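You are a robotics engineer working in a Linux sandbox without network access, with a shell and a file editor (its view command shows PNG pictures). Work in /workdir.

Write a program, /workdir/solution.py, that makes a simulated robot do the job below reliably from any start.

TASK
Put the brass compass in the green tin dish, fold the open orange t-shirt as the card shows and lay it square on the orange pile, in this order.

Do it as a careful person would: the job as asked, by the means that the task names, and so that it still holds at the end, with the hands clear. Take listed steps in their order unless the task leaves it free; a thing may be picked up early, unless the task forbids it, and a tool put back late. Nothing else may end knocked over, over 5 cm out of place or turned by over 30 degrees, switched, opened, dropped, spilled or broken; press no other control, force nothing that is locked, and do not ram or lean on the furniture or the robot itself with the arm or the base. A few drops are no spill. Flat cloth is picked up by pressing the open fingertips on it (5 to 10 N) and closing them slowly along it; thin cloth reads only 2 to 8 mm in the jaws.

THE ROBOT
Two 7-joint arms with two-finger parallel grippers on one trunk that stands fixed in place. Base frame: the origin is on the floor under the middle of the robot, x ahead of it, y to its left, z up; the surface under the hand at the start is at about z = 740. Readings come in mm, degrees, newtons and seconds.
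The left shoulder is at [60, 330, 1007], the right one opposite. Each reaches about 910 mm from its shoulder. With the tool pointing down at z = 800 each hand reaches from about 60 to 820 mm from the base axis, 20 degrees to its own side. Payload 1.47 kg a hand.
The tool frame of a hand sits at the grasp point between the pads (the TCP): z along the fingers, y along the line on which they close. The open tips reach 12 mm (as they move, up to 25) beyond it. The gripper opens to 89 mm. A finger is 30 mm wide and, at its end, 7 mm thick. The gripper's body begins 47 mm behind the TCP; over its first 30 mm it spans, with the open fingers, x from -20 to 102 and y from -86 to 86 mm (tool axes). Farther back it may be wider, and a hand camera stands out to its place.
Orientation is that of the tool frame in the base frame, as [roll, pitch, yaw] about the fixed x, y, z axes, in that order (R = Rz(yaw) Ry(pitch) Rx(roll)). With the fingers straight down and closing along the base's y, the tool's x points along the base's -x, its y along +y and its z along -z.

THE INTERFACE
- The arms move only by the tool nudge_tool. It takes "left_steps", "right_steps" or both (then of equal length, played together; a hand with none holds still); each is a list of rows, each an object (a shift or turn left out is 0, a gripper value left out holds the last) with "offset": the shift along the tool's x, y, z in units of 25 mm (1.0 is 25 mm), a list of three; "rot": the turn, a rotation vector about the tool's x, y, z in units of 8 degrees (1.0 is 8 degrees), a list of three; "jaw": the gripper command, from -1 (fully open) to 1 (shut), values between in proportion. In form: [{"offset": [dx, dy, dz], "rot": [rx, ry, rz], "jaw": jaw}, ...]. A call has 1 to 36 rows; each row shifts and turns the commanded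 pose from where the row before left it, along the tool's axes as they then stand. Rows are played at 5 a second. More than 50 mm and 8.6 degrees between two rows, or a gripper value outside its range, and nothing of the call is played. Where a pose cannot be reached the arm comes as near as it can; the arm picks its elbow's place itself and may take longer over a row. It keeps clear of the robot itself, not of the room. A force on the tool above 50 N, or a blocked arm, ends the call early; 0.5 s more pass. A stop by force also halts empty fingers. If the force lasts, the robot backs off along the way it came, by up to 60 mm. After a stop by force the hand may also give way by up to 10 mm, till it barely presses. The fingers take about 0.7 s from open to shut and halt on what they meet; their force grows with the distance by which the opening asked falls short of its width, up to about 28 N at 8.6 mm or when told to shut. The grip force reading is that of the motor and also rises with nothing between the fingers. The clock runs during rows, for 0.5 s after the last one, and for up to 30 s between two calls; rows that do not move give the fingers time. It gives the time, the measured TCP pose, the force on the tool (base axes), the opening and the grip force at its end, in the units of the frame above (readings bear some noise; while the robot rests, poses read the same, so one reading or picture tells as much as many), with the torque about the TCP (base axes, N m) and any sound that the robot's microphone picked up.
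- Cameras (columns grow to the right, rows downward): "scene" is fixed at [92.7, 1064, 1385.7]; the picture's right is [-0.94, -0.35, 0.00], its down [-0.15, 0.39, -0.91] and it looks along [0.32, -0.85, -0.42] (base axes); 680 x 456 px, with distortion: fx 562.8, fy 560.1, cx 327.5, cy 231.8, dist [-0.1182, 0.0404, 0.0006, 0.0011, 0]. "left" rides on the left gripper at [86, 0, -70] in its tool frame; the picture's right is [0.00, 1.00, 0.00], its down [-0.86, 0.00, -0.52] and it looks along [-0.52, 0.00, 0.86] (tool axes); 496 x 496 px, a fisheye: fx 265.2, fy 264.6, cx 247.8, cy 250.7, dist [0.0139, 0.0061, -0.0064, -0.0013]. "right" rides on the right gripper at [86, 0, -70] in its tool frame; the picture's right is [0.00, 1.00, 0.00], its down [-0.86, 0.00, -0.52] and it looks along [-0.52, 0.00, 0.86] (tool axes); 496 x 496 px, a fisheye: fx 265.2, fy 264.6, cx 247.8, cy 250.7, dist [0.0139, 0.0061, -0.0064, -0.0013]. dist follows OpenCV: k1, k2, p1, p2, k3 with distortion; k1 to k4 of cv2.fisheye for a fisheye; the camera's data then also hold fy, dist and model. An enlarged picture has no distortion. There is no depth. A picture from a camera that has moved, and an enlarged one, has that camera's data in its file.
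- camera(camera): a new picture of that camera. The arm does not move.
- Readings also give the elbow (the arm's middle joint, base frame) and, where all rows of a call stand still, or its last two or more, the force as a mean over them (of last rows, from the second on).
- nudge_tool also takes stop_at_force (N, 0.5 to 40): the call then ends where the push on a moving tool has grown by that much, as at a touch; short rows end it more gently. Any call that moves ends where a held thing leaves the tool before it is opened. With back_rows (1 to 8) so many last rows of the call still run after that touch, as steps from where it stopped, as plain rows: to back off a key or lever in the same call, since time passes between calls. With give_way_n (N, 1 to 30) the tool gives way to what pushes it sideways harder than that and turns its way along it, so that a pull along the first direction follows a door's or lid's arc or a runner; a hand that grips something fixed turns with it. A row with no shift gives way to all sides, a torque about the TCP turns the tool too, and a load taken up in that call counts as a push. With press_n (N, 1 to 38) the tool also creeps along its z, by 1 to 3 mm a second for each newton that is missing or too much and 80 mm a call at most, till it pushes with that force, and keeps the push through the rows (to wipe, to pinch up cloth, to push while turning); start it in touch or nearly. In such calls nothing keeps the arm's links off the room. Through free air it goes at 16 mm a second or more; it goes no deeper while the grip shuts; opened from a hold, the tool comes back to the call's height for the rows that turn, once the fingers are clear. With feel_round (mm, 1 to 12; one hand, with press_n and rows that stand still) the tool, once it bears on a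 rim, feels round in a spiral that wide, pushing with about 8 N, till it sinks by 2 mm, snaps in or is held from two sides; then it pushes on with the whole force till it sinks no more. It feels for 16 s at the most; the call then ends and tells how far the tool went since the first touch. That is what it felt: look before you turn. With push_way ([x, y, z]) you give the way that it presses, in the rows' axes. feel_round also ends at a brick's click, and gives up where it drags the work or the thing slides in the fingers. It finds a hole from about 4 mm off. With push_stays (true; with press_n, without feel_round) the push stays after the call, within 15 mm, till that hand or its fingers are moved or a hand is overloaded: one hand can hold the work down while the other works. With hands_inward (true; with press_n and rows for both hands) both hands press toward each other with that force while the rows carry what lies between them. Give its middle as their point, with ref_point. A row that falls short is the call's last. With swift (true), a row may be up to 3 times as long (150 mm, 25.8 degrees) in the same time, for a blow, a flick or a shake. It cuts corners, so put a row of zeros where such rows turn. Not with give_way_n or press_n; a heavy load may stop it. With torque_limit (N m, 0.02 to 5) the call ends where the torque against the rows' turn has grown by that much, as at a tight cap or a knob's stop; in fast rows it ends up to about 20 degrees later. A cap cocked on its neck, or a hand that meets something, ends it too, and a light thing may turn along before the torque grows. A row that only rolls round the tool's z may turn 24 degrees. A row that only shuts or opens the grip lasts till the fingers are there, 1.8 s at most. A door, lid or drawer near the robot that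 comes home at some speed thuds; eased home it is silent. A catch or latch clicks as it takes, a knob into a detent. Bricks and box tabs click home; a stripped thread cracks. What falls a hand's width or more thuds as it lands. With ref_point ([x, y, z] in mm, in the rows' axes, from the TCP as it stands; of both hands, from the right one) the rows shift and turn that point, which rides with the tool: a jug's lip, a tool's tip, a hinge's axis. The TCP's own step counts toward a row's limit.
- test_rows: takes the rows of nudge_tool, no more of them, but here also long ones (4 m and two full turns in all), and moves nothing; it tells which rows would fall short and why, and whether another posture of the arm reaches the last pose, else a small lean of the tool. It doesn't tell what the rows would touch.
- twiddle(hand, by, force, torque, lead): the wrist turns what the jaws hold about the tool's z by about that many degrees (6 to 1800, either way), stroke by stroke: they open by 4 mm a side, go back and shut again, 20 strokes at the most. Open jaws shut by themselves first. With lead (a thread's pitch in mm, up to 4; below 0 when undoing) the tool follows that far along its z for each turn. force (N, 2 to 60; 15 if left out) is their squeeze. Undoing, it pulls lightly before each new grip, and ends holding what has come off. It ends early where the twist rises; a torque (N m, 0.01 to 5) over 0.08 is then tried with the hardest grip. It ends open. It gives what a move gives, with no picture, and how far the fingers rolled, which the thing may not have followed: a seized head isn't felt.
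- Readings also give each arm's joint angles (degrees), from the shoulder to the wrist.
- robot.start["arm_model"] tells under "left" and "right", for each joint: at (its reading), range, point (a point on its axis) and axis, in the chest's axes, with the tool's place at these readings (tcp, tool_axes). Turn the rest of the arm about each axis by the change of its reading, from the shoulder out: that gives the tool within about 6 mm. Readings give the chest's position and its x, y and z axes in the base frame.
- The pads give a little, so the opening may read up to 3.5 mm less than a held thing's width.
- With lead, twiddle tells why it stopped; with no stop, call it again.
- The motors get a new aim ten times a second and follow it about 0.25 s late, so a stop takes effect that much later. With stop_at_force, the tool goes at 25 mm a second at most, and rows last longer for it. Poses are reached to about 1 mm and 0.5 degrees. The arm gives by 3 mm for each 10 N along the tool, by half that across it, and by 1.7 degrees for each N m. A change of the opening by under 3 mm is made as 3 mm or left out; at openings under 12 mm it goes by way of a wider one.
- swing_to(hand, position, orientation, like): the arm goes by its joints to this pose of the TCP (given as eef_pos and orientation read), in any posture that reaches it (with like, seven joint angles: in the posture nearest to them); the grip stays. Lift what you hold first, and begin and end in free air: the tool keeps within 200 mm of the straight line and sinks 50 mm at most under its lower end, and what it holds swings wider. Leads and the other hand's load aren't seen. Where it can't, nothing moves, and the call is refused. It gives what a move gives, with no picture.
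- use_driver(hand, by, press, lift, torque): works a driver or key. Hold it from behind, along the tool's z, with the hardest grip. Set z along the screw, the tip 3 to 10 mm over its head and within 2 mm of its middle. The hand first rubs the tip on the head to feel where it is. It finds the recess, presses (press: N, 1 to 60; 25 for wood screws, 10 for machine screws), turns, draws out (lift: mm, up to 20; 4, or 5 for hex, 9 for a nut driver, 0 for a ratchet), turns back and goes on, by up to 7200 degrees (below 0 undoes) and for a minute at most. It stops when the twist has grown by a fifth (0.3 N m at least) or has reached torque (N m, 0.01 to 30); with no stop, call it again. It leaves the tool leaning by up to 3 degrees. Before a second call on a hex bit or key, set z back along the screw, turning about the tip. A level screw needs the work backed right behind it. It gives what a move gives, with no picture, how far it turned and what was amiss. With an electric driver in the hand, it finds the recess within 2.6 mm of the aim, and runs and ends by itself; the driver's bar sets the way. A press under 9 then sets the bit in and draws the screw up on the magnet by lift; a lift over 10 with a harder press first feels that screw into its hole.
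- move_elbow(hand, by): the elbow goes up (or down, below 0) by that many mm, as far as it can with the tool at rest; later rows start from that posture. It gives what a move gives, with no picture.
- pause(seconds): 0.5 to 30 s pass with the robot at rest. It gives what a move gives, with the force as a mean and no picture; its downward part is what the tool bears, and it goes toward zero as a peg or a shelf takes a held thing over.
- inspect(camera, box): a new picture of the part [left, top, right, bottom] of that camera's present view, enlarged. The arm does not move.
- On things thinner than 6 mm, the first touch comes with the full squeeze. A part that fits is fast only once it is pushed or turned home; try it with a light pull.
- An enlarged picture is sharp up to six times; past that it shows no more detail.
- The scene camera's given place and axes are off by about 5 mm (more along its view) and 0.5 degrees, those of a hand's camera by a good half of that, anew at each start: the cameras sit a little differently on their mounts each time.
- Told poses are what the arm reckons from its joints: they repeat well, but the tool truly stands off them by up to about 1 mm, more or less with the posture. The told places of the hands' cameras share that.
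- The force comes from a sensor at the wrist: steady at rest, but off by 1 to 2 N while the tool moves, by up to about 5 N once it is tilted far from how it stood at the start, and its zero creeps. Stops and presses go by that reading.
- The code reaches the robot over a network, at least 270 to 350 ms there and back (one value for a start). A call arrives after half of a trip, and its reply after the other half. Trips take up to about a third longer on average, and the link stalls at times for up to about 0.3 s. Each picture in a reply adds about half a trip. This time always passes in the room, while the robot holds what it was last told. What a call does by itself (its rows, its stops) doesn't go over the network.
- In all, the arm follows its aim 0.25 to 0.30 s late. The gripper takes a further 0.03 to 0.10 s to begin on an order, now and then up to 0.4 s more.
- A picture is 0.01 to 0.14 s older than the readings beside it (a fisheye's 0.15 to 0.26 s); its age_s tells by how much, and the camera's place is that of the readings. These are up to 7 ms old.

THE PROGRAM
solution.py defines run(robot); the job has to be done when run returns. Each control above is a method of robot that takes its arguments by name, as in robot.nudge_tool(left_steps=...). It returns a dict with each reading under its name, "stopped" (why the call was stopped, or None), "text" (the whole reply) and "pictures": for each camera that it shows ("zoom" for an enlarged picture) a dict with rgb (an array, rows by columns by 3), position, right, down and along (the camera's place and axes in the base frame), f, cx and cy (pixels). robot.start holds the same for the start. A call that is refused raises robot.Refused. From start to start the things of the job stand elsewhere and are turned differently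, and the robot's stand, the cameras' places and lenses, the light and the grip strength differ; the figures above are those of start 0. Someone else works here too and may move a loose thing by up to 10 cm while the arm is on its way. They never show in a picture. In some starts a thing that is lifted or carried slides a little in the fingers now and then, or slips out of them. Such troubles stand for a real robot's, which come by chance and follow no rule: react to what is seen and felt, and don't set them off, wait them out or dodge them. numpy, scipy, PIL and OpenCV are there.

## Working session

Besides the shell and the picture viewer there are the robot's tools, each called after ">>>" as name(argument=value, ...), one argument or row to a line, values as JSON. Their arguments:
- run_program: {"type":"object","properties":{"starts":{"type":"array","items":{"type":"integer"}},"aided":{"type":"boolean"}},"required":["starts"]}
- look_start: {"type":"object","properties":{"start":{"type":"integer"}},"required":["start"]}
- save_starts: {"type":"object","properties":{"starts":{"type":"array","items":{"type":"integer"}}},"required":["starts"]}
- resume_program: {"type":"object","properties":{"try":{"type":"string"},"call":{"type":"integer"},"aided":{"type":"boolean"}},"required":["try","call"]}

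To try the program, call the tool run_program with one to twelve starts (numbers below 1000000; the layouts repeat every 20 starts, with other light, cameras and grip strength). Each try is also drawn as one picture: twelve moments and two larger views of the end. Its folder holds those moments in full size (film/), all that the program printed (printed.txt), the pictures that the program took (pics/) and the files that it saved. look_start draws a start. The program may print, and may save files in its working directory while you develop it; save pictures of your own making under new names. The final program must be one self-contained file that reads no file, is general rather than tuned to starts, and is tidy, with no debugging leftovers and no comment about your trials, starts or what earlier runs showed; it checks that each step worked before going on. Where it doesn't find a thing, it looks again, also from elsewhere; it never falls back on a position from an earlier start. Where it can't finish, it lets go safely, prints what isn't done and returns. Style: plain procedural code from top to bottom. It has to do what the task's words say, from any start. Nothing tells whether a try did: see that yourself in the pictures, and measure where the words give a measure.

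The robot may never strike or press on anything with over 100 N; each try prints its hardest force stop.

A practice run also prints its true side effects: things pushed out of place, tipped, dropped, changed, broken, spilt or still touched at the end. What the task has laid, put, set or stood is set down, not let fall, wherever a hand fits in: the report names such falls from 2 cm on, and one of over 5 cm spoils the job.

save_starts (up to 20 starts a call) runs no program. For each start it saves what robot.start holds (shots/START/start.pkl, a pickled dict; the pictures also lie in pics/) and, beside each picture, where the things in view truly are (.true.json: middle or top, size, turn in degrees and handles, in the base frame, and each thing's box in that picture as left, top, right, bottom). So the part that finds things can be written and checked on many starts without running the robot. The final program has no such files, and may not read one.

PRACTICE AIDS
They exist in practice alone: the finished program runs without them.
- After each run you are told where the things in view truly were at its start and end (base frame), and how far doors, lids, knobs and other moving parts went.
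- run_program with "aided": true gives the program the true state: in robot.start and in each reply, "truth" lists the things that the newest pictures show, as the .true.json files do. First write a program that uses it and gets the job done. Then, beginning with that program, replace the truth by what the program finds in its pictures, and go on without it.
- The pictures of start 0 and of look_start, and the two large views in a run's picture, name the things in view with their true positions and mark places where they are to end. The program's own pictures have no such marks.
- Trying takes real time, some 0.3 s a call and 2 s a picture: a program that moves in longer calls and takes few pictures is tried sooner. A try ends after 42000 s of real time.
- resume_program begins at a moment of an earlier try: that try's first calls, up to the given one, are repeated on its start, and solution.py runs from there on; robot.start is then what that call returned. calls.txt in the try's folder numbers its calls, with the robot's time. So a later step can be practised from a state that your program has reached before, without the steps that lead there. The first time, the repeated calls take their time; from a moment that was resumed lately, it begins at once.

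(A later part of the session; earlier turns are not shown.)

```bash
cd /workdir; cat src/c_move.py; cat src/d_job.py; cat src/dev.py; cat exp/v1.py
```

```text
# ---------------------------------------------------------------- moving

readings = {}

# Fingertip place, spin of the tool about the vertical, and the arm's posture there.
STANCES = {
    ("left", "down"): ((420, 200, 1055), 0, (-7, -15, 20, 118, 5, 76, -162)),
    ("right", "down"): ((400, -180, 1020), 0, (25, -15, 0, 125, 0, 70, -152)),
    ("right", "along"): ((350, -140, 950), -180, (45, -5, 0, 130, 0, 55, 40)),
    ("left", "across"): ((480, 300, 920), 270, (10, -4, 0, 126, 18, 54, 98)),
    ("right", "across"): ((450, -80, 920), 90, (36, 17, 0, 101, 16, 56, 111)),
}


def tool(yaw, spin=0, lean=0):
    """Fingers down and closing along v, then spun about the vertical, then leaning toward +u."""
    return turn("z", yaw) @ turn("y", -lean) @ turn("z", spin) @ np.diag([-1.0, 1.0, -1.0])


def axes(hand):
    return Rotation.from_euler("xyz", readings[hand + "_orientation"], degrees=True).as_matrix()


def tip(hand):
    return np.array(readings[hand + "_eef_pos"]) + FINGER * axes(hand)[:, 2]


def gap(hand):
    return readings[hand + "_finger_gap"]


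def jaw(opening):
    return float(np.clip(1 - 2 * opening / WIDE, -1, 1))


def lean_to_reach(targets, yaw):
    """The least lean along u at which each (hand, fingertip point) is in easy reach."""
    def strain(lean):
        worst = 0
        for hand, point in targets:
            wrist = point - 272 * tool(yaw, 0, lean)[:, 2] - SHOULDERS[hand]
            out = np.hypot(wrist[0], wrist[1])
            worst = max(worst, 200 - out, out - 62 - np.sqrt(649 ** 2 - wrist[2] ** 2))
        return worst
    return min(sorted(range(-14, 31), key=abs), key=strain)


def move(robot, paths, step=40, **options):
    """Take the hands together through their lists of (fingertip point, axes, opening),
    at `step` mm a row. Tells whether they got to the end."""
    poses = {hand: [(tip(hand), axes(hand), None)] for hand in paths}
    for leg in zip(*paths.values()):
        legs, count = {}, 1
        for hand, (point, rotation, opening) in zip(paths, leg):
            start, start_rotation, _ = poses[hand][-1]
            swing = Rotation.from_matrix(start_rotation.T @ rotation).as_rotvec()
            legs[hand] = (start, point - start, start_rotation, swing, opening)
            count = max(count, np.linalg.norm(point - start) / step, np.degrees(np.linalg.norm(swing)) / 7)
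        count = int(np.ceil(count))
        for hand, (start, shift, start_rotation, swing, opening) in legs.items():
            for share in np.arange(1, count + 1) / count:
                rotation = start_rotation @ Rotation.from_rotvec(share * swing).as_matrix()
                poses[hand].append((start + share * shift, rotation, opening))
    rows = {hand: [] for hand in paths}
    for hand in paths:
        for (before, old, _), (after, new, opening) in zip(poses[hand], poses[hand][1:]):
            shift = (after - FINGER * new[:, 2]) - (before - FINGER * old[:, 2])
            rows[hand].append({"offset": (old.T @ shift / 25).tolist(), "jaw": jaw(opening),
                               "rot": (Rotation.from_matrix(old.T @ new).as_rotvec(degrees=True) / 8).tolist()})
    for first in range(0, len(rows[hand]), 36):
        steps = {hand + "_steps": rows[hand][first:first + 36] for hand in paths}
        readings.update(robot.nudge_tool(**steps, **options))
        if readings["stopped"]:
            return False
    return all(np.linalg.norm(tip(hand) - paths[hand][-1][0]) < 10 for hand in paths)


def grip(robot, hands, openings, **options):
    """Work the fingers alone, one opening a row."""
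    rows = [{"jaw": jaw(opening)} for opening in openings]
    readings.update(robot.nudge_tool(**{hand + "_steps": rows for hand in hands}, **options))


def rise(robot, hands, height, opening):
    paths = {hand: [(np.r_[tip(hand)[:2], max(tip(hand)[2], height)], axes(hand), opening)] for hand in hands}
    move(robot, paths)


def touch_down(robot, hand, lowest, opening):
    """Lower a hand gently till it meets something. Tells whether it did."""
    move(robot, {hand: [(np.r_[tip(hand)[:2], lowest], axes(hand), opening)]}, step=4, stop_at_force=3)
    return bool(readings["stopped"])


def take_stance(robot, hand, name):
    point, spin, posture = STANCES[hand, name]
    rotation = tool(0, spin)
    readings.update(robot.swing_to(
        hand=hand, position=(np.array(point) - FINGER * rotation[:, 2]).tolist(), like=list(posture),
        orientation=Rotation.from_matrix(rotation).as_euler("xyz", degrees=True).tolist()))


def photo(robot, hand):
    return robot.camera(camera=hand)["pictures"][hand]


def views(robot, hand, over, height):
    """Pictures from an empty hand above a point, then from other places around it."""
    for shift in ((0, 0), (90, 0), (0, 90), (0, -90), (-60, 0)):
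        point = np.array([np.clip(over[0] + shift[0], 300, 620), over[1] + shift[1], height])
        if np.linalg.norm(point - tip(hand)) > 5 or gap(hand) < WIDE - 5:
            move(robot, {hand: [(point, axes(hand), WIDE)]})
        yield photo(robot, hand)


def find(robot, hand, thing, over, near, within):
    for picture in views(robot, hand, over, TABLE + 280):
        place = locate(picture, thing, near, within)
        if place is not None:
            return place
    raise Unfinished(f"the {thing['name']} was not found")


# ---------------------------------------------------------------- the compass

RIGHT_OF_TABLE = np.array([400.0, -180.0])


def look_at_right_side(robot):
    """The places of the pile and the dish, and the compass with what it lies on."""
    pile = dish = None
    for picture in views(robot, "right", RIGHT_OF_TABLE, TABLE + 280):
        pile = locate(picture, PILE, (450, -180), 260) if pile is None else pile
        dish = locate(picture, DISH, (550, -180), 330) if dish is None else dish
        if pile is not None and dish is not None:
            compass = locate_compass(picture, pile, (pile[:2] + dish[:2]) / 2, 290)
            if compass is not None:
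                return pile, dish, compass
    raise Unfinished(f"the {'pile' if pile is None else 'dish' if dish is None else 'compass'} was not found")


def lies_in_dish(compass, dish):
    return depth_inside(DISH, dish, compass) > COMPASS_WIDTH / 2 - 2


def free_yaw(compass, pile, dish):
    """The yaw nearest to straight at which both fingers come down clear of the pile's and the dish's edges."""
    def clearance(yaw):
        fingers = at((compass[0], compass[1], yaw), 0, np.array([-40, 40]), 0)
        room = [abs(depth_inside(DISH, dish, finger)) for finger in fingers]
        if compass[2] < TABLE + 10:
            room += [-depth_inside(PILE, pile, finger) for finger in fingers]
        return min(room + [22])
    return max((0, -30, 30, -60, -90), key=clearance)


def pick_compass(robot, compass, pile, dish):
    """Tells whether the right hand holds the compass afterwards."""
    rotation = tool(free_yaw(compass, pile, dish))
    for _ in range(4):
        move(robot, {"right": [(np.r_[compass[:2], TABLE + PILE_HEIGHT + 75], rotation, WIDE)]})
        aim, compass = compass, locate_compass(photo(robot, "right"), pile, compass, 130)
        if compass is None:
            return False
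        if np.linalg.norm(compass - aim) < 12:
            break
    above = compass + [0, 0, COMPASS_HEIGHT]
    move(robot, {"right": [(above + [0, 0, 20], rotation, 74), (above, rotation, 74)]})
    blocked = touch_down(robot, "right", compass[2] + 2, 74)
    if not blocked or tip("right")[2] < compass[2] + 4:
        grip(robot, ["right"], [0])
        if abs(gap("right") - COMPASS_WIDTH) < 6:
            return True
        grip(robot, ["right"], [74])
    rise(robot, ["right"], TABLE + PILE_HEIGHT + 75, 74)
    return False


def place_compass(robot, dish):
    """Carry the compass low to the dish, which the left hand's camera watches, and set it down."""
    height = TABLE + PILE_HEIGHT + 18
    rise(robot, ["right"], height, 0)
    for _ in range(4):
        yaw = (dish[2] + 135) % 180 - 135
        move(robot, {"right": [(np.r_[dish[:2], height], tool(yaw), 0)]})
        seen = locate(photo(robot, "left"), DISH, dish, 130)
        if gap("right") < 30 or seen is None or np.linalg.norm(seen[:2] - dish[:2]) < 14:
            break
        dish = seen
    if gap("right") > 30:
        move(robot, {"right": [(np.r_[tip("right")[:2], TABLE + DISH_HEIGHT + 14], axes("right"), 0)]})
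        touch_down(robot, "right", TABLE, 0)
    grip(robot, ["right"], [62, 62])
    rise(robot, ["right"], TABLE + 140, 62)


def put_compass_in_dish(robot):
    take_stance(robot, "right", "down")
    take_stance(robot, "left", "down")
    for _ in range(6):
        move(robot, {"right": [(np.r_[RIGHT_OF_TABLE, TABLE + 280], tool(0), WIDE)],
                     "left": [(np.array([450, 110, TABLE + 300]), tool(0), WIDE)]})
        pile, dish, compass = look_at_right_side(robot)
        if lies_in_dish(compass, dish):
            return pile, dish
        if pick_compass(robot, compass, pile, dish):
            place_compass(robot, dish)
    raise Unfinished("the compass would not stay in the dish")


def feel_pile_top(robot, pile):
    expected = TABLE + PILE_HEIGHT
    move(robot, {"right": [(at(pile, 0, 0, expected + 70), tool(0), 0), (at(pile, 0, 0, expected + 25), tool(0), 0)]})
    felt = touch_down(robot, "right", expected - 25, 0)
    top = tip("right")[2]
    rise(robot, ["right"], TABLE + 190, WIDE)
    if not felt:
        raise Unfinished("the pile is not where it was seen")
    return top


# ---------------------------------------------------------------- the shirt

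LEFT_OF_TABLE = np.array([420.0, 210.0])
SIDE_GRIPS = {"left": (402, 0), "right": (20, -180)}      # u of the pinch, spin of the tool
CROSS_GRIPS = {"left": (71, 270), "right": (-71, 90)}     # v of the pinch, spin of the tool
SIDE_BITE, CROSS_BITE = 34, 50                             # the openings that gather the ridge
CROSS_PULL, CROSS_OVER, CROSS_END, CROSS_OPEN, CROSS_SWEEP, CROSS_LOW = 2, 55, -85, 24, 35, 18


def look_at_shirt(robot):
    """How far the shirt is folded, and its place (the middle of the hem)."""
    for picture in views(robot, "left", LEFT_OF_TABLE, TABLE + 315):
        for stage in (OPEN_SHIRT, HALF_SHIRT, STRIP):
            place = locate(picture, stage, (280, 200), 200)
            if place is not None:
                if print_middle(picture, place, (220, 350), TABLE + stage["height"]) is None:
                    raise Unfinished("the t-shirt does not lie face up")
                return stage, place, picture
    raise Unfinished("the t-shirt was not found lying flat")


def pinch_line(robot, stage, place, overview, grips, bite):
    """Pinch up the cloth with both hands, each at its (u, v, spin, lean).
    Gives the shirt's place as seen from close by, or None if they don't both hold it."""
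    z = TABLE + stage["height"]

    def poses(height):
        return {hand: [(at(place, u, v, z + height + 15 * abs(np.sin(np.radians(lean)))),
                        tool(place[2], spin, lean), bite)] for hand, (u, v, spin, lean) in grips.items()}

    if not move(robot, poses(90)):
        return None
    close_views = [photo(robot, hand) for hand in grips]
    if fit(close_views, stage, place, z)[2] < 0.6:
        return None
    place = fit(close_views + [overview], stage, place, z)[0]
    move(robot, poses(2))
    grip(robot, grips, [bite] * 4 + [0], press_n=7)
    if all(gap(hand) > 2.3 for hand in grips):
        move(robot, {hand: [(tip(hand) + [0, 0, 28], axes(hand), 0)] for hand in grips}, step=14)
        if all(gap(hand) > 2.3 for hand in grips):
            return place
        move(robot, poses(2), step=14)
    grip(robot, grips, [bite, bite])
    move(robot, poses(90))
    return None


def fold_side(robot, stage, place, overview, obstacles):
    """Fold the right side of the open shirt, or the left side of the half-folded one, to the back."""
    if stage is OPEN_SHIRT:
        # The lay-down drags the shirt flat and toward the middle of the table, as far as there is room.
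        line, outward, height, run = -FOLD_V, -1, 172, 190
        end = max(np.clip(55 - place[1], -200, -110), own(place, obstacles)[:, 1].max() + 65)
        slide = (end - line) * np.tan(np.radians(place[2])) - 5
    else:
        # The first fold must stay on the table: no higher than the shirt is wide, and no drag.
        line, outward, height, run = FOLD_V, 1, 2 * FOLD_V - 14, 2 * FOLD_V - 10
        end, slide = line + 2, 0
    top = end - outward * run
    far_u = SIDE_GRIPS["left"][0]
    lean = lean_to_reach([("left", at(place, far_u, line, TABLE + 90)),
                          ("left", at(place, far_u + slide, top, TABLE + height)),
                          ("left", at(place, far_u + slide, end + outward * 35, TABLE + 90))], place[2])
    grips = {hand: (u, line, spin, lean if hand == "left" else 0) for hand, (u, spin) in SIDE_GRIPS.items()}
    place = pinch_line(robot, stage, place, overview, grips, SIDE_BITE)
    if place is None:
        return
    held = {hand: (own(place, tip(hand))[0] + 2 * SIDES[hand] + slide, axes(hand)) for hand in grips}

    def through(*points):
        return {hand: [(at(place, u, v, TABLE + 2 + z), rotation, opening) for v, z, opening in points]
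                for hand, (u, rotation) in held.items()}

    move(robot, through((line + 0.8 * (top - line), 0.9 * height, 0), (top, height, 0), (top, height, 0)), step=22)
    move(robot, through((end - outward * 15, 25, 0), (end, 12, 0)), step=18)
    clear = end + outward * 35
    move(robot, through(*[(end, 12, 16)] * 3, (clear, 14, 16)), step=10)
    move(robot, through((clear, 90, SIDE_BITE)))
    move(robot, {"left": [(np.r_[LEFT_OF_TABLE, TABLE + 315], tool(0), WIDE)],
                 "right": [(np.array(STANCES["right", "along"][0]), tool(0, -180), WIDE)]})


def fold_sides(robot, pile, dish):
    obstacles = np.vstack([at(pile, *PILE["outline"].T, 0), at(dish, *DISH["outline"].T, 0)])
    take_stance(robot, "right", "along")
    for _ in range(7):
        stage, place, overview = look_at_shirt(robot)
        if stage is STRIP:
            return place, overview
        fold_side(robot, stage, place, overview, obstacles)
    raise Unfinished("the sides could not be folded in")


def fold_onto_pile(robot, strip, overview, pile, pile_top):
    """Lift the strip by its middle, so that the hem hangs behind the collar, and lay it on the pile.
    Tells whether the hands got hold of it."""
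    take_stance(robot, "right", "across")
    take_stance(robot, "left", "across")
    grips = {hand: (FOLD_U, v, spin, 0) for hand, (v, spin) in CROSS_GRIPS.items()}
    strip = pinch_line(robot, STRIP, strip, overview, grips, CROSS_BITE)
    if strip is None:
        return False
    held = {hand: own(strip, tip(hand))[1] + CROSS_PULL * SIDES[hand] for hand in grips}

    def through(*points):
        paths = {hand: [] for hand in grips}
        for place, u, z, opening in points:
            tips = [(hand, at(place, u, v, z)) for hand, v in held.items()]
            lean = lean_to_reach(tips, place[2])
            for hand, point in tips:
                paths[hand].append((point, tool(place[2], CROSS_GRIPS[hand][1], lean), opening))
        return paths

    hang = FOLD_U - CROSS_BITE / 2 + 5
    start, end, low = 114 + CROSS_OVER, CROSS_END, pile_top + CROSS_LOW
    move(robot, through((strip, FOLD_U, pile_top + hang + 15, 0)), step=20)
    move(robot, through((pile, start, pile_top + hang + 15, 0), (pile, start, pile_top + hang, 0)), step=22)
    move(robot, through((pile, start - 90, pile_top + hang - 45, 0), (pile, end + 20, low + 16, 0),
                        (pile, end, low, 0)), step=18)
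    move(robot, through(*[(pile, end, low, CROSS_OPEN)] * 3, (pile, end - CROSS_SWEEP, low + 4, CROSS_OPEN)), step=10)
    move(robot, through((pile, end - CROSS_SWEEP, low + 55, CROSS_OPEN), (pile, 0, pile_top + 180, CROSS_OPEN)))
    return True


def fold_and_stack(robot, pile, dish, pile_top):
    for _ in range(3):
        strip, overview = fold_sides(robot, pile, dish)
        pile = find(robot, "right", PILE, pile + [30, 0, 0], pile, 125)
        laid = fold_onto_pile(robot, strip, overview, pile, pile_top)
        rise(robot, SIDES, TABLE + 190, WIDE)
        take_stance(robot, "left", "down")
        if laid:
            take_stance(robot, "right", "down")
            return pile
    raise Unfinished("the t-shirt could not be picked up by its middle")


def check_stack(robot, pile, pile_top):
    """Measure the laid shirt's outline against the pile's."""
    z = pile_top + 14
    for picture in views(robot, "right", pile, TABLE + 300):
        points, normals, offsets = edge_offsets([picture], PILE, pile, z, 30)
        sides = [offsets[normals @ direction > 0.7] for direction in ((1, 0), (-1, 0), (0, 1), (0, -1))]
        if all(np.isfinite(side).sum() > 8 for side in sides):
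            worst = max(abs(np.nanmedian(side)) for side in sides)
            if worst > 15:
                raise Unfinished(f"an edge of the folded t-shirt is {worst:.0f} mm off the pile's")
            if print_middle(picture, pile, (-100, 20), z) is None:
                raise Unfinished("the folded t-shirt does not show its front on top")
            return
    raise Unfinished("the folded t-shirt's edges were not seen on the pile")


# ---------------------------------------------------------------- the job

def let_go(robot):
    """Set down whatever the hands hold, and lift them clear."""
    for hand in SIDES:
        if 1 < gap(hand) < 55 and readings[hand + "_gripper_force"] > 2:
            touch_down(robot, hand, TABLE + 5, 0)
            grip(robot, [hand], [gap(hand) + 15] * 2)
        rise(robot, [hand], TABLE + 190, max(gap(hand), 20))


def run(robot):
    readings.update(robot.start)
    left_to_do = ["put the compass in the dish", "fold the t-shirt and lay it square on the pile"]
    try:
        pile, dish = put_compass_in_dish(robot)
        left_to_do.pop(0)
        pile_top = feel_pile_top(robot, pile)
        pile = fold_and_stack(robot, pile, dish, pile_top)
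        check_stack(robot, pile, pile_top)
        print("Done: the compass is in the dish and the folded t-shirt lies on the pile.")
    except (Unfinished, robot.Refused) as trouble:
        print(f"Not done: {'; '.join(left_to_do)} ({trouble}).")
        let_go(robot)


# ---- DEV ONLY
import time
def log(*a):
    with open("log.txt","a") as f: print(*a,file=f)
class Spy:
    def __init__(s,r): s.r=r; s.start=r.start; s.Refused=r.Refused; s.t0=time.time(); s.n=0; s.truth={}
    def __getattr__(s,name):
        def f(**k):
            import sys
            r=getattr(s.r,name)(**k); s.n+=1
            who=[x.name for x in __import__("traceback").extract_stack()[-4:-1]]
            for t in r.get("truth",[]): s.truth[t["name"]]=t
            if "left_eef_pos" in r and name not in("camera","inspect"):
                log(s.n,"/".join(who),"t=%.1f"%r["clock"],"real=%.0f"%(time.time()-s.t0),*["| %s %s %s F%s gap %.1f g %.0f"%(h[0],np.round(r[h+"_eef_pos"]).astype(int),np.round(r[h+"_orientation"]).astype(int),np.round(r[h+"_wrist_force"]).astype(int),r[h+"_finger_gap"],r[h+"_gripper_force"]) for h in SIDES],
                    *[l[:110] for l in r["text"].split("\n") if not l.startswith(("clock","left_","right_","chest"))])
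            else: log(s.n,"/".join(who),name,k)
            return r
        return f
_locate=locate
def locate(picture,thing,*a):
    p=_locate(picture,thing,*a); log("   locate",thing["name"],None if p is None else np.round(p,1)); return p
_fit=fit
def fit(pictures,thing,place,z):
    r=_fit(pictures,thing,place,z)
    if len(pictures)>1: log("   fit",len(pictures),np.round(r[0]-place,1),np.round(r[1:],2))
    return r
def snap(robot,c,half=170):
    p=robot.start["pictures"]["scene"]
    P=np.array([[c[0]+x,c[1]+y,z] for x in (-half,half) for y in (-130,130) for z in (740,880)])-p["position"]
    x,y,z=(P@np.array(p[k]) for k in("right","down","along")); u=p["cx"]+p["f"]*x/z; v=p["cy"]+p["f"]*y/z
    return robot.inspect(camera="scene",box=[int(max(0,u.min())),int(max(0,v.min())),int(min(679,u.max())),int(min(455,v.max()))])
_check=check_stack
def check_stack(robot,pile,top):
    snap(robot,pile); t=robot.truth.get("orange t-shirt")
    if t: log("   final top",t["top_z"],"pile_top %.1f"%top,"pile",np.round(pile,1),"centre",np.round(own(pile,t["centre"])),"corners",np.round(own(pile,t["own_corners"])).tolist(),"neck",np.round(own(pile,t["neck"])))
    log("   PILE",*np.round(pile,1),round(top,1))
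    _check(robot,pile,top)
_run=run
def layout(robot):
    T=[t for t in robot.start.get("truth",[]) if t["name"]=="green tin dish"]
    D=[(671,-208),(596,-239),(649,-274),(684,-304),(597,-225),(669,-198),(597,-192),(628,-244),(650,-165),(598,-186),(595,-183),(631,-222),(604,-73),(644,-216),(600,-254),(571,-125),(609,-144),(570,-193),(647,-200),(594,-264)]
    return int(np.argmin(np.linalg.norm(np.array(D)-T[0]["centre"][:2],axis=1))) if T else -1
def variant(robot,k): pass
def run(robot):
    robot=Spy(robot); variant(robot,layout(robot)); _run(robot)
# compass only, with injected drops
def variant(robot,k):
    global fold_and_stack,check_stack,place_compass
    fold_and_stack=lambda r,p,d,t: (print("top %.1f"%t),p)[1]
    check_stack=lambda *a: None
    old=place_compass; n=[0]
    def pc(robot,dish):
        n[0]+=1
        if n[0]==1 and k%2:
            p=tip("right"); rise(robot,["right"],800,0); q=np.r_[dish[:2],800]; p[2]=800
            d=np.linalg.norm(q-p); back={1:85,3:60,5:100,7:45,9:75,11:25}.get(k,70)
            move(robot,{"right":[(q+(p-q)/d*back,axes("right"),0)]}); grip(robot,["right"],[70]); grip(robot,["right"],[0]); snap(robot,q)
        old(robot,dish)
    place_compass=pc
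```

```bash
cd /workdir; cat multi.py sheet.py rect.py; for s in 25 23 27 29 31; do echo == $s; cat runs/010_start$s/log.txt | cut -c1-200 | tail -25; ls runs/010_start$s/pics | grep png | tr '\n' ' '; done
```

```text
import sys,glob,cv2,numpy as np,os
# multi.py BATCH name idx[,idx]  (negative = from the end)
b=int(sys.argv[1]); ids=[int(x) for x in sys.argv[3].split(',')]
H=int(os.environ.get('H',330)); W=int(os.environ.get('W',1990))
only=os.environ.get('S'); rows=[[]];w=0
for d in sorted(glob.glob(f'runs/{b:03d}_*'),key=lambda s:int(s.split('start')[1])):
    if only and d.split('start')[1] not in only.split(','): continue
    fs=sorted(glob.glob(d+'/pics/*.png'))
    if len(fs)<4: continue
    for i in ids:
        f=fs[i] if i<0 else next((f for f in fs if int(os.path.basename(f)[:3])==i),None)
        if f is None: continue
        im=cv2.imread(f); im=cv2.resize(im,(int(im.shape[1]*H/im.shape[0]),H),interpolation=cv2.INTER_AREA if im.shape[0]>H else cv2.INTER_CUBIC)
        cv2.putText(im,d.split('start')[1]+' '+os.path.basename(f)[:-4],(5,20),0,.6,(255,255,0),2)
        if w+im.shape[1]>W: rows.append([]);w=0
        rows[-1].append(im);w+=im.shape[1]
rows=[np.hstack(r) for r in rows]; W=max(r.shape[1] for r in rows)
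cv2.imwrite('view/'+sys.argv[2]+'.jpg',np.vstack([np.pad(r,((0,0),(0,W-r.shape[1]),(0,0))) for r in rows]),[1,90])
import sys,glob,cv2,numpy as np,os
d=sys.argv[1]
if not os.path.isdir(d): d=glob.glob(f'runs/{int(d):03d}_*')[0]
fs=sorted(glob.glob(d+'/pics/*.png'))
sel=sys.argv[3].split(',') if len(sys.argv)>3 else None
if sel and len(sel)==1 and '-' in sel[0]:
    a,b=sel[0].split('-'); fs=[f for f in fs if int(a)<=int(os.path.basename(f)[:3])<=int(b)]
elif sel: fs=[f for f in fs if str(int(os.path.basename(f)[:3])) in sel]
else: fs=[f for f in fs if not os.path.basename(f).startswith('000')]
H=int(os.environ.get('H',440)); W=int(os.environ.get('W',1990))
rows=[[]];w=0
for f in fs:
    im=cv2.imread(f); im=cv2.resize(im,(int(im.shape[1]*H/im.shape[0]),H),interpolation=cv2.INTER_AREA if im.shape[0]>H else cv2.INTER_CUBIC)
    cv2.putText(im,os.path.basename(f)[:-4],(5,20),0,.6,(255,255,0),2)
    if w+im.shape[1]>W: rows.append([]);w=0
    rows[-1].append(im);w+=im.shape[1]
rows=[np.hstack(r) for r in rows]; W=max(r.shape[1] for r in rows)
cv2.imwrite('view/'+sys.argv[2]+'.jpg',np.vstack([np.pad(r,((0,0),(0,W-r.shape[1]),(0,0))) for r in rows]),[1,90])
import sys,glob,os,json,cv2,numpy as np
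from geo import *
def Rz(a):
    a=np.radians(a); return np.array([[np.cos(a),-np.sin(a),0],[np.sin(a),np.cos(a),0],[0,0,1]])
def pile_of(k):
    T=json.load(open(f'shots/{k%20}/pics/000_scene.true.json'))['things']
    return max([t for t in T if t['name']=='folded orange t-shirt'],key=lambda t:t['centre'][2])
def plane(pic,c,yaw,z,hu,hv,s):
    U,V=np.meshgrid(np.arange(hu,-hu,-s),np.arange(hv,-hv,-s),indexing='ij')
    P=np.stack([U,V,0*U],-1)@Rz(yaw).T+[c[0],c[1],z]
    u,v=project(pic,P)
    return cv2.remap(pic['rgb'],u.astype(np.float32),v.astype(np.float32),cv2.INTER_CUBIC)
def grid(ims,n):
    ims=ims+[0*ims[0]]*(-len(ims)%n)
    return np.vstack([np.hstack(ims[i:i+n]) for i in range(0,len(ims),n)])
def runs(b): return sorted([d for d in glob.glob(f'runs/{b:03d}_*') if len(glob.glob(d+'/pics/*.png'))>3],key=lambda s:int(s.split('start')[1]))
if __name__=="__main__":
    ims=[]
    for d in runs(int(sys.argv[1])):
        k=int(d.split('start')[1]); t=pile_of(k); fs=sorted(glob.glob(d+'/pics/*.png'))
        for i in sys.argv[2].split(','):
            s=.8; im=plane(load(fs[int(i)]),t['centre'],t['yaw']+90,795,160,130,s)
            cv2.rectangle(im,(int((130-94.5)/s),int((160-114.5)/s)),(int((130+94.5)/s),int((160+114.5)/s)),(0,0,255),1)
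            cv2.putText(im,str(k),(5,20),0,.7,(0,0,255),2); ims.append(im)
    save('view/a.jpg',grid(ims,6))
== 25
35 place_compass/rise/move t=55.1 real=189 | l [ 451  110 1065] [ 180    0 -180] F[0 0 0] gap 88.8 g 0 | r [ 674 -200  905] [180   0 174] F[0 0 0] gap 62.5 g 0 right joints allow a turn about the tool
36 run/put_compass_in_dish/move t=57.6 real=193 | l [ 450  110 1065] [ 180    0 -180] F[-1  0  0] gap 88.8 g 0 | r [ 399 -180 1044] [-180    0  180] F[0 0 0] gap 88.8 g 0 left joints allow a turn abou
37 look_at_right_side/views/photo camera {'camera': 'right'}
   locate pile [ 399.4 -262.8    6.7]
   locate dish [ 672.4 -199.1   -6.9]
   locate compass [ 637.9 -199.8   -3.9]
   locate compass None
38 look_at_right_side/views/move t=60.5 real=203 | l [ 450  111 1065] [ 180    0 -180] F[0 0 0] gap 88.8 g 0 | r [ 491 -180 1046] [180   0 180] F[0 0 1] gap 88.8 g 0 right joints allow a turn about th
39 look_at_right_side/views/photo camera {'camera': 'right'}
   locate compass [ 647.7 -199.2    0.7]
   locate compass None
40 look_at_right_side/views/move t=63.4 real=212 | l [ 450  110 1065] [ 180    0 -180] F[0 0 0] gap 88.8 g 0 | r [ 399  -90 1044] [180   0 180] F[0 0 0] gap 88.8 g 0 right joints allow a turn about th
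41 look_at_right_side/views/photo camera {'camera': 'right'}
   locate compass [ 638.3 -190.     6.8]
   locate compass None
42 look_at_right_side/views/move t=67.4 real=223 | l [ 450  110 1065] [ 180    0 -180] F[0 0 0] gap 88.8 g 0 | r [ 402 -269 1045] [180   0 180] F[0 0 0] gap 88.8 g 0 right joints allow a turn about th
43 look_at_right_side/views/photo camera {'camera': 'right'}
   locate compass [ 640.2 -207.7    3.1]
   locate compass None
44 look_at_right_side/views/move t=70.2 real=231 | l [ 450  110 1065] [ 180    0 -180] F[0 0 0] gap 88.8 g 0 | r [ 338 -180 1045] [-180    0  180] F[0 0 1] gap 88.8 g 0 right joints allow a turn about
45 look_at_right_side/views/photo camera {'camera': 'right'}
   locate compass [ 633.5 -198.7    1.5]
   locate compass None
46 let_go/rise/move t=72.6 real=238 | l [ 450  111 1065] [ 180    0 -180] F[0 0 0] gap 88.8 g 0 | r [ 339 -180 1045] [180   0 180] F[0 0 0] gap 88.8 g 0 left joints allow a turn about the tool's z of:
47 let_go/rise/move t=73.7 real=240 | l [ 450  111 1065] [ 180    0 -180] F[0 0 0] gap 88.8 g 0 | r [ 339 -180 1045] [180   0 180] F[0 0 0] gap 88.8 g 0 right joints allow a turn about the tool's z of
000_left.png 000_right.png 000_scene.png 005_right.png 007_right.png 017_zoom.png 021_left.png 026_right.png 028_right.png 031_right.png 038_left.png 046_right.png 048_right.png 051_right.png 053_right.png 056_right.png == 23
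19 place_compass/rise/move t=27.4 real=100 | l [ 450  110 1064] [ 180    0 -180] F[ 0 -1  0] gap 88.7 g 0 | r [ 680 -308  905] [180   0 176] F[1 0 0] gap 61.9 g 0 right joints allow a turn about the t
20 run/put_compass_in_dish/move t=30.9 real=108 | l [ 451  110 1065] [ 180    0 -180] F[0 0 0] gap 88.7 g 0 | r [ 401 -181 1044] [180   0 180] F[0 0 0] gap 88.7 g 0 left joints allow a turn about the 
21 look_at_right_side/views/photo camera {'camera': 'right'}
   locate pile [ 451.7 -244.4    1.2]
   locate dish [ 680.8 -307.6   -1.9]
   locate compass None
   locate compass None
22 look_at_right_side/views/move t=34.6 real=119 | l [ 451  110 1065] [ 180    0 -180] F[0 0 0] gap 88.7 g 0 | r [ 488 -179 1045] [180   0 180] F[0 0 0] gap 88.7 g 0 right joints allow a turn about th
23 look_at_right_side/views/photo camera {'camera': 'right'}
   locate compass None
   locate compass None
24 look_at_right_side/views/move t=38.3 real=130 | l [ 451  110 1065] [ 180    0 -180] F[0 0 0] gap 88.7 g 0 | r [ 401  -91 1045] [180   0 180] F[0 0 0] gap 88.7 g 0 right joints allow a turn about th
25 look_at_right_side/views/photo camera {'camera': 'right'}
   locate compass None
   locate compass None
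26 look_at_right_side/views/move t=42.1 real=141 | l [ 451  110 1065] [ 180    0 -180] F[0 0 0] gap 88.7 g 0 | r [ 400 -270 1045] [180   0 180] F[0 0 0] gap 88.7 g 0 right joints allow a turn about th
27 look_at_right_side/views/photo camera {'camera': 'right'}
   locate compass None
   locate compass None
28 look_at_right_side/views/move t=44.9 real=150 | l [ 451  110 1065] [ 180    0 -180] F[0 0 0] gap 88.7 g 0 | r [ 339 -180 1045] [180   0 180] F[0 0 0] gap 88.7 g 0 right joints allow a turn about th
29 look_at_right_side/views/photo camera {'camera': 'right'}
   locate compass None
   locate compass None
30 let_go/rise/move t=47.2 real=158 | l [ 451  110 1065] [ 180    0 -180] F[0 0 0] gap 88.7 g 0 | r [ 340 -180 1045] [180   0 180] F[0 0 0] gap 88.7 g 0 left joints allow a turn about the tool's z of:
31 let_go/rise/move t=48.2 real=161 | l [ 451  110 1065] [ 180    0 -180] F[0 0 0] gap 88.7 g 0 | r [ 340 -180 1045] [180   0 180] F[0 0 0] gap 88.7 g 0 right joints allow a turn about the tool's z of
000_left.png 000_right.png 000_scene.png 005_right.png 007_right.png 017_zoom.png 020_left.png 025_right.png 028_right.png 031_right.png 033_right.png 036_right.png == 27
19 place_compass/rise/move t=27.9 real=99 | l [ 450  110 1064] [-180    0  180] F[0 0 0] gap 88.8 g 0 | r [ 626 -246  906] [-180    0  174] F[0 0 0] gap 62.0 g 0 right joints allow a turn about the to
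20 run/put_compass_in_dish/move t=30.4 real=104 | l [ 450  110 1066] [-180    0  180] F[0 0 0] gap 88.8 g 0 | r [ 400 -180 1044] [ 180    0 -180] F[0 0 0] gap 88.8 g 0 left joints allow a turn about t
21 look_at_right_side/views/photo camera {'camera': 'right'}
   locate pile [ 403.9 -259.5    6.2]
   locate dish [ 626.3 -245.4   -5.6]
   locate compass None
   locate compass None
22 look_at_right_side/views/move t=33.4 real=114 | l [ 450  110 1065] [-180    0  180] F[0 0 0] gap 88.8 g 0 | r [ 491 -181 1044] [180   0 180] F[0 0 0] gap 88.8 g 0 right joints allow a turn about th
23 look_at_right_side/views/photo camera {'camera': 'right'}
   locate compass None
   locate compass None
24 look_at_right_side/views/move t=36.5 real=124 | l [ 450  110 1066] [-180    0  180] F[0 0 0] gap 88.8 g 0 | r [ 399  -89 1046] [ 180    0 -180] F[0 0 0] gap 88.8 g 0 right joints allow a turn about
25 look_at_right_side/views/photo camera {'camera': 'right'}
   locate compass None
   locate compass None
26 look_at_right_side/views/move t=39.8 real=134 | l [ 450  110 1066] [-180    0  180] F[0 0 0] gap 88.8 g 0 | r [ 400 -271 1044] [180   0 180] F[0 0 0] gap 88.8 g 0 right joints allow a turn about th
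27 look_at_right_side/views/photo camera {'camera': 'right'}
   locate compass None
   locate compass None
28 look_at_right_side/views/move t=42.5 real=143 | l [ 450  110 1066] [-180    0  180] F[0 0 0] gap 88.8 g 0 | r [ 340 -179 1046] [ 180    0 -180] F[0 0 0] gap 88.8 g 0 right joints allow a turn about
29 look_at_right_side/views/photo camera {'camera': 'right'}
   locate compass None
   locate compass None
30 let_go/rise/move t=44.8 real=151 | l [ 450  110 1066] [-180    0  180] F[0 0 0] gap 88.8 g 0 | r [ 341 -179 1046] [180   0 180] F[0 0 0] gap 88.8 g 0 left joints allow a turn about the tool's z of:
31 let_go/rise/move t=45.9 real=154 | l [ 450  110 1066] [-180    0  180] F[0 0 0] gap 88.8 g 0 | r [ 341 -179 1046] [180   0 180] F[0 0 0] gap 88.8 g 0 right joints allow a turn about the tool's z of
000_left.png 000_right.png 000_scene.png 005_right.png 007_right.png 018_zoom.png 021_left.png 026_right.png 029_right.png 031_right.png 034_right.png 036_right.png == 29
   locate compass None
40 look_at_right_side/views/move t=65.7 real=197 | l [ 450  110 1065] [ 180    0 -180] F[0 0 0] gap 88.8 g 0 | r [ 489 -180 1045] [ 180    0 -180] F[ 0  0 -1] gap 88.8 g 0 right joints allow a turn ab
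41 look_at_right_side/views/photo camera {'camera': 'right'}
   locate compass [ 514.3 -191.9   -4.7]
   locate compass [ 528.7 -191.6    0. ]
42 put_compass_in_dish/pick_compass/move t=68.9 real=205 | l [ 450  110 1065] [ 180    0 -180] F[0 0 0] gap 88.8 g 0 | r [ 529 -191  882] [ 180    0 -180] F[0 0 0] gap 88.8 g 0 right joints allow a tu
43 put_compass_in_dish/pick_compass/photo camera {'camera': 'right'}
   locate compass None
   locate compass None
44 run/put_compass_in_dish/move t=73.1 real=215 | l [ 450  110 1065] [ 180    0 -180] F[0 0 0] gap 88.8 g 0 | r [ 401 -179 1045] [-180    0  180] F[0 0 0] gap 88.8 g 0 left joints allow a turn about t
45 look_at_right_side/views/photo camera {'camera': 'right'}
   locate pile [ 3.854e+02 -1.801e+02 -2.000e-01]
   locate dish [ 606.7 -190.4    4.9]
   locate compass [ 5.094e+02 -1.907e+02 -4.000e-01]
   locate compass None
46 look_at_right_side/views/move t=77.0 real=224 | l [ 450  110 1065] [ 180    0 -180] F[0 0 0] gap 88.8 g 0 | r [ 489 -180 1046] [-180    0  180] F[0 0 0] gap 88.8 g 0 right joints allow a turn about
47 look_at_right_side/views/photo camera {'camera': 'right'}
   locate compass [ 5.144e+02 -1.915e+02  3.000e-01]
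   locate compass [ 5.289e+02 -1.917e+02  2.000e-01]
48 put_compass_in_dish/pick_compass/move t=80.2 real=233 | l [ 449  110 1065] [ 180    0 -180] F[0 0 0] gap 88.8 g 0 | r [ 530 -191  882] [ 180    0 -180] F[0 0 0] gap 88.8 g 0 right joints allow a tu
49 put_compass_in_dish/pick_compass/photo camera {'camera': 'right'}
   locate compass None
   locate compass None
50 let_go/rise/move t=83.3 real=241 | l [ 450  109 1065] [ 180    0 -180] F[0 0 0] gap 88.8 g 0 | r [ 529 -191  882] [ 180    0 -180] F[0 0 0] gap 88.8 g 0 left joints allow a turn about the tool's z 
51 let_go/rise/move t=85.4 real=245 | l [ 450  110 1065] [ 180    0 -180] F[0 0 0] gap 88.8 g 0 | r [ 530 -192  955] [ 180    0 -180] F[0 0 0] gap 88.8 g 0 right joints allow a turn about the tool's z
000_left.png 000_right.png 000_scene.png 005_right.png 007_right.png 017_zoom.png 021_left.png 026_right.png 029_right.png 031_right.png 034_right.png 036_right.png 039_right.png 041_right.png 044_right.png 046_right.png 049_right.png 051_right.png 054_right.png 056_right.png 059_right.png 061_right.png == 31
19 place_compass/rise/move t=29.0 real=102 | l [ 450  110 1064] [ 180    0 -180] F[0 0 0] gap 88.9 g 0 | r [ 630 -232  906] [ 180    0 -166] F[0 0 0] gap 62.0 g 0 right joints allow a turn about the t
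20 run/put_compass_in_dish/move t=31.3 real=106 | l [ 450  110 1065] [ 180    0 -180] F[0 0 0] gap 88.9 g 0 | r [ 400 -180 1043] [-180    0 -180] F[0 0 0] gap 88.9 g 0 left joints allow a turn about t
21 look_at_right_side/views/photo camera {'camera': 'right'}
   locate pile [ 407.4 -267.     4. ]
   locate dish [ 629.9 -231.8   13.2]
   locate compass None
   locate compass None
22 look_at_right_side/views/move t=34.4 real=116 | l [ 450  110 1065] [ 180    0 -180] F[0 0 0] gap 88.9 g 0 | r [ 491 -180 1045] [ 180    0 -180] F[0 0 0] gap 88.9 g 0 right joints allow a turn about
23 look_at_right_side/views/photo camera {'camera': 'right'}
   locate compass None
   locate compass None
24 look_at_right_side/views/move t=37.3 real=129 | l [ 450  110 1065] [ 180    0 -180] F[0 0 0] gap 88.9 g 0 | r [ 400  -90 1044] [-180    0  180] F[0 0 0] gap 88.9 g 0 right joints allow a turn about
25 look_at_right_side/views/photo camera {'camera': 'right'}
   locate compass None
   locate compass None
26 look_at_right_side/views/move t=40.5 real=139 | l [ 450  110 1065] [ 180    0 -180] F[0 0 0] gap 88.9 g 0 | r [ 400 -270 1046] [ 180    0 -180] F[0 0 0] gap 88.9 g 0 right joints allow a turn about
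27 look_at_right_side/views/photo camera {'camera': 'right'}
   locate compass None
   locate compass None
28 look_at_right_side/views/move t=43.3 real=148 | l [ 450  110 1065] [ 180    0 -180] F[0 0 0] gap 88.9 g 0 | r [ 339 -180 1044] [-180    0  180] F[ 0 -1  0] gap 88.9 g 0 right joints allow a turn ab
29 look_at_right_side/views/photo camera {'camera': 'right'}
   locate compass None
   locate compass None
30 let_go/rise/move t=45.6 real=155 | l [ 450  110 1065] [ 180    0 -180] F[0 0 0] gap 88.9 g 0 | r [ 340 -180 1045] [-180    0  180] F[0 0 0] gap 88.9 g 0 left joints allow a turn about the tool's z 
31 let_go/rise/move t=46.7 real=158 | l [ 450  110 1065] [ 180    0 -180] F[0 0 0] gap 88.9 g 0 | r [ 340 -180 1045] [-180    0  180] F[0 0 0] gap 88.9 g 0 right joints allow a turn about the tool's z
000_left.png 000_right.png 000_scene.png 005_right.png 007_right.png 018_zoom.png 021_left.png 026_right.png 029_right.png 031_right.png 034_right.png 036_right.png 
```

View /workdir/start0/pics/000_scene.png

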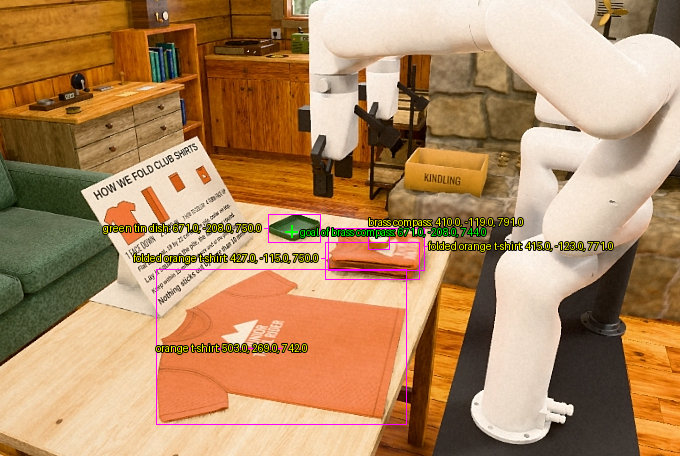

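```bash
cd /workdir; python3 - <<'E'
import cv2,numpy as np
L=[('25','046_right'),('25','048_right'),('23','028_right'),('27','029_right'),('29','056_right'),('29','061_right'),('31','029_right'),('25','017_zoom')]
ims=[]
for s,n in L:
    im=cv2.imread(f'runs/010_start{s}/pics/{n}.png'); im=cv2.resize(im,(496,496)); cv2.putText(im,s+' '+n,(5,20),0,.6,(255,255,0),2); ims.append(im)
cv2.imwrite('view/a.jpg',np.vstack([np.hstack(ims[:4]),np.hstack(ims[4:])]),[1,92])
E
```

```text
(no output)
```

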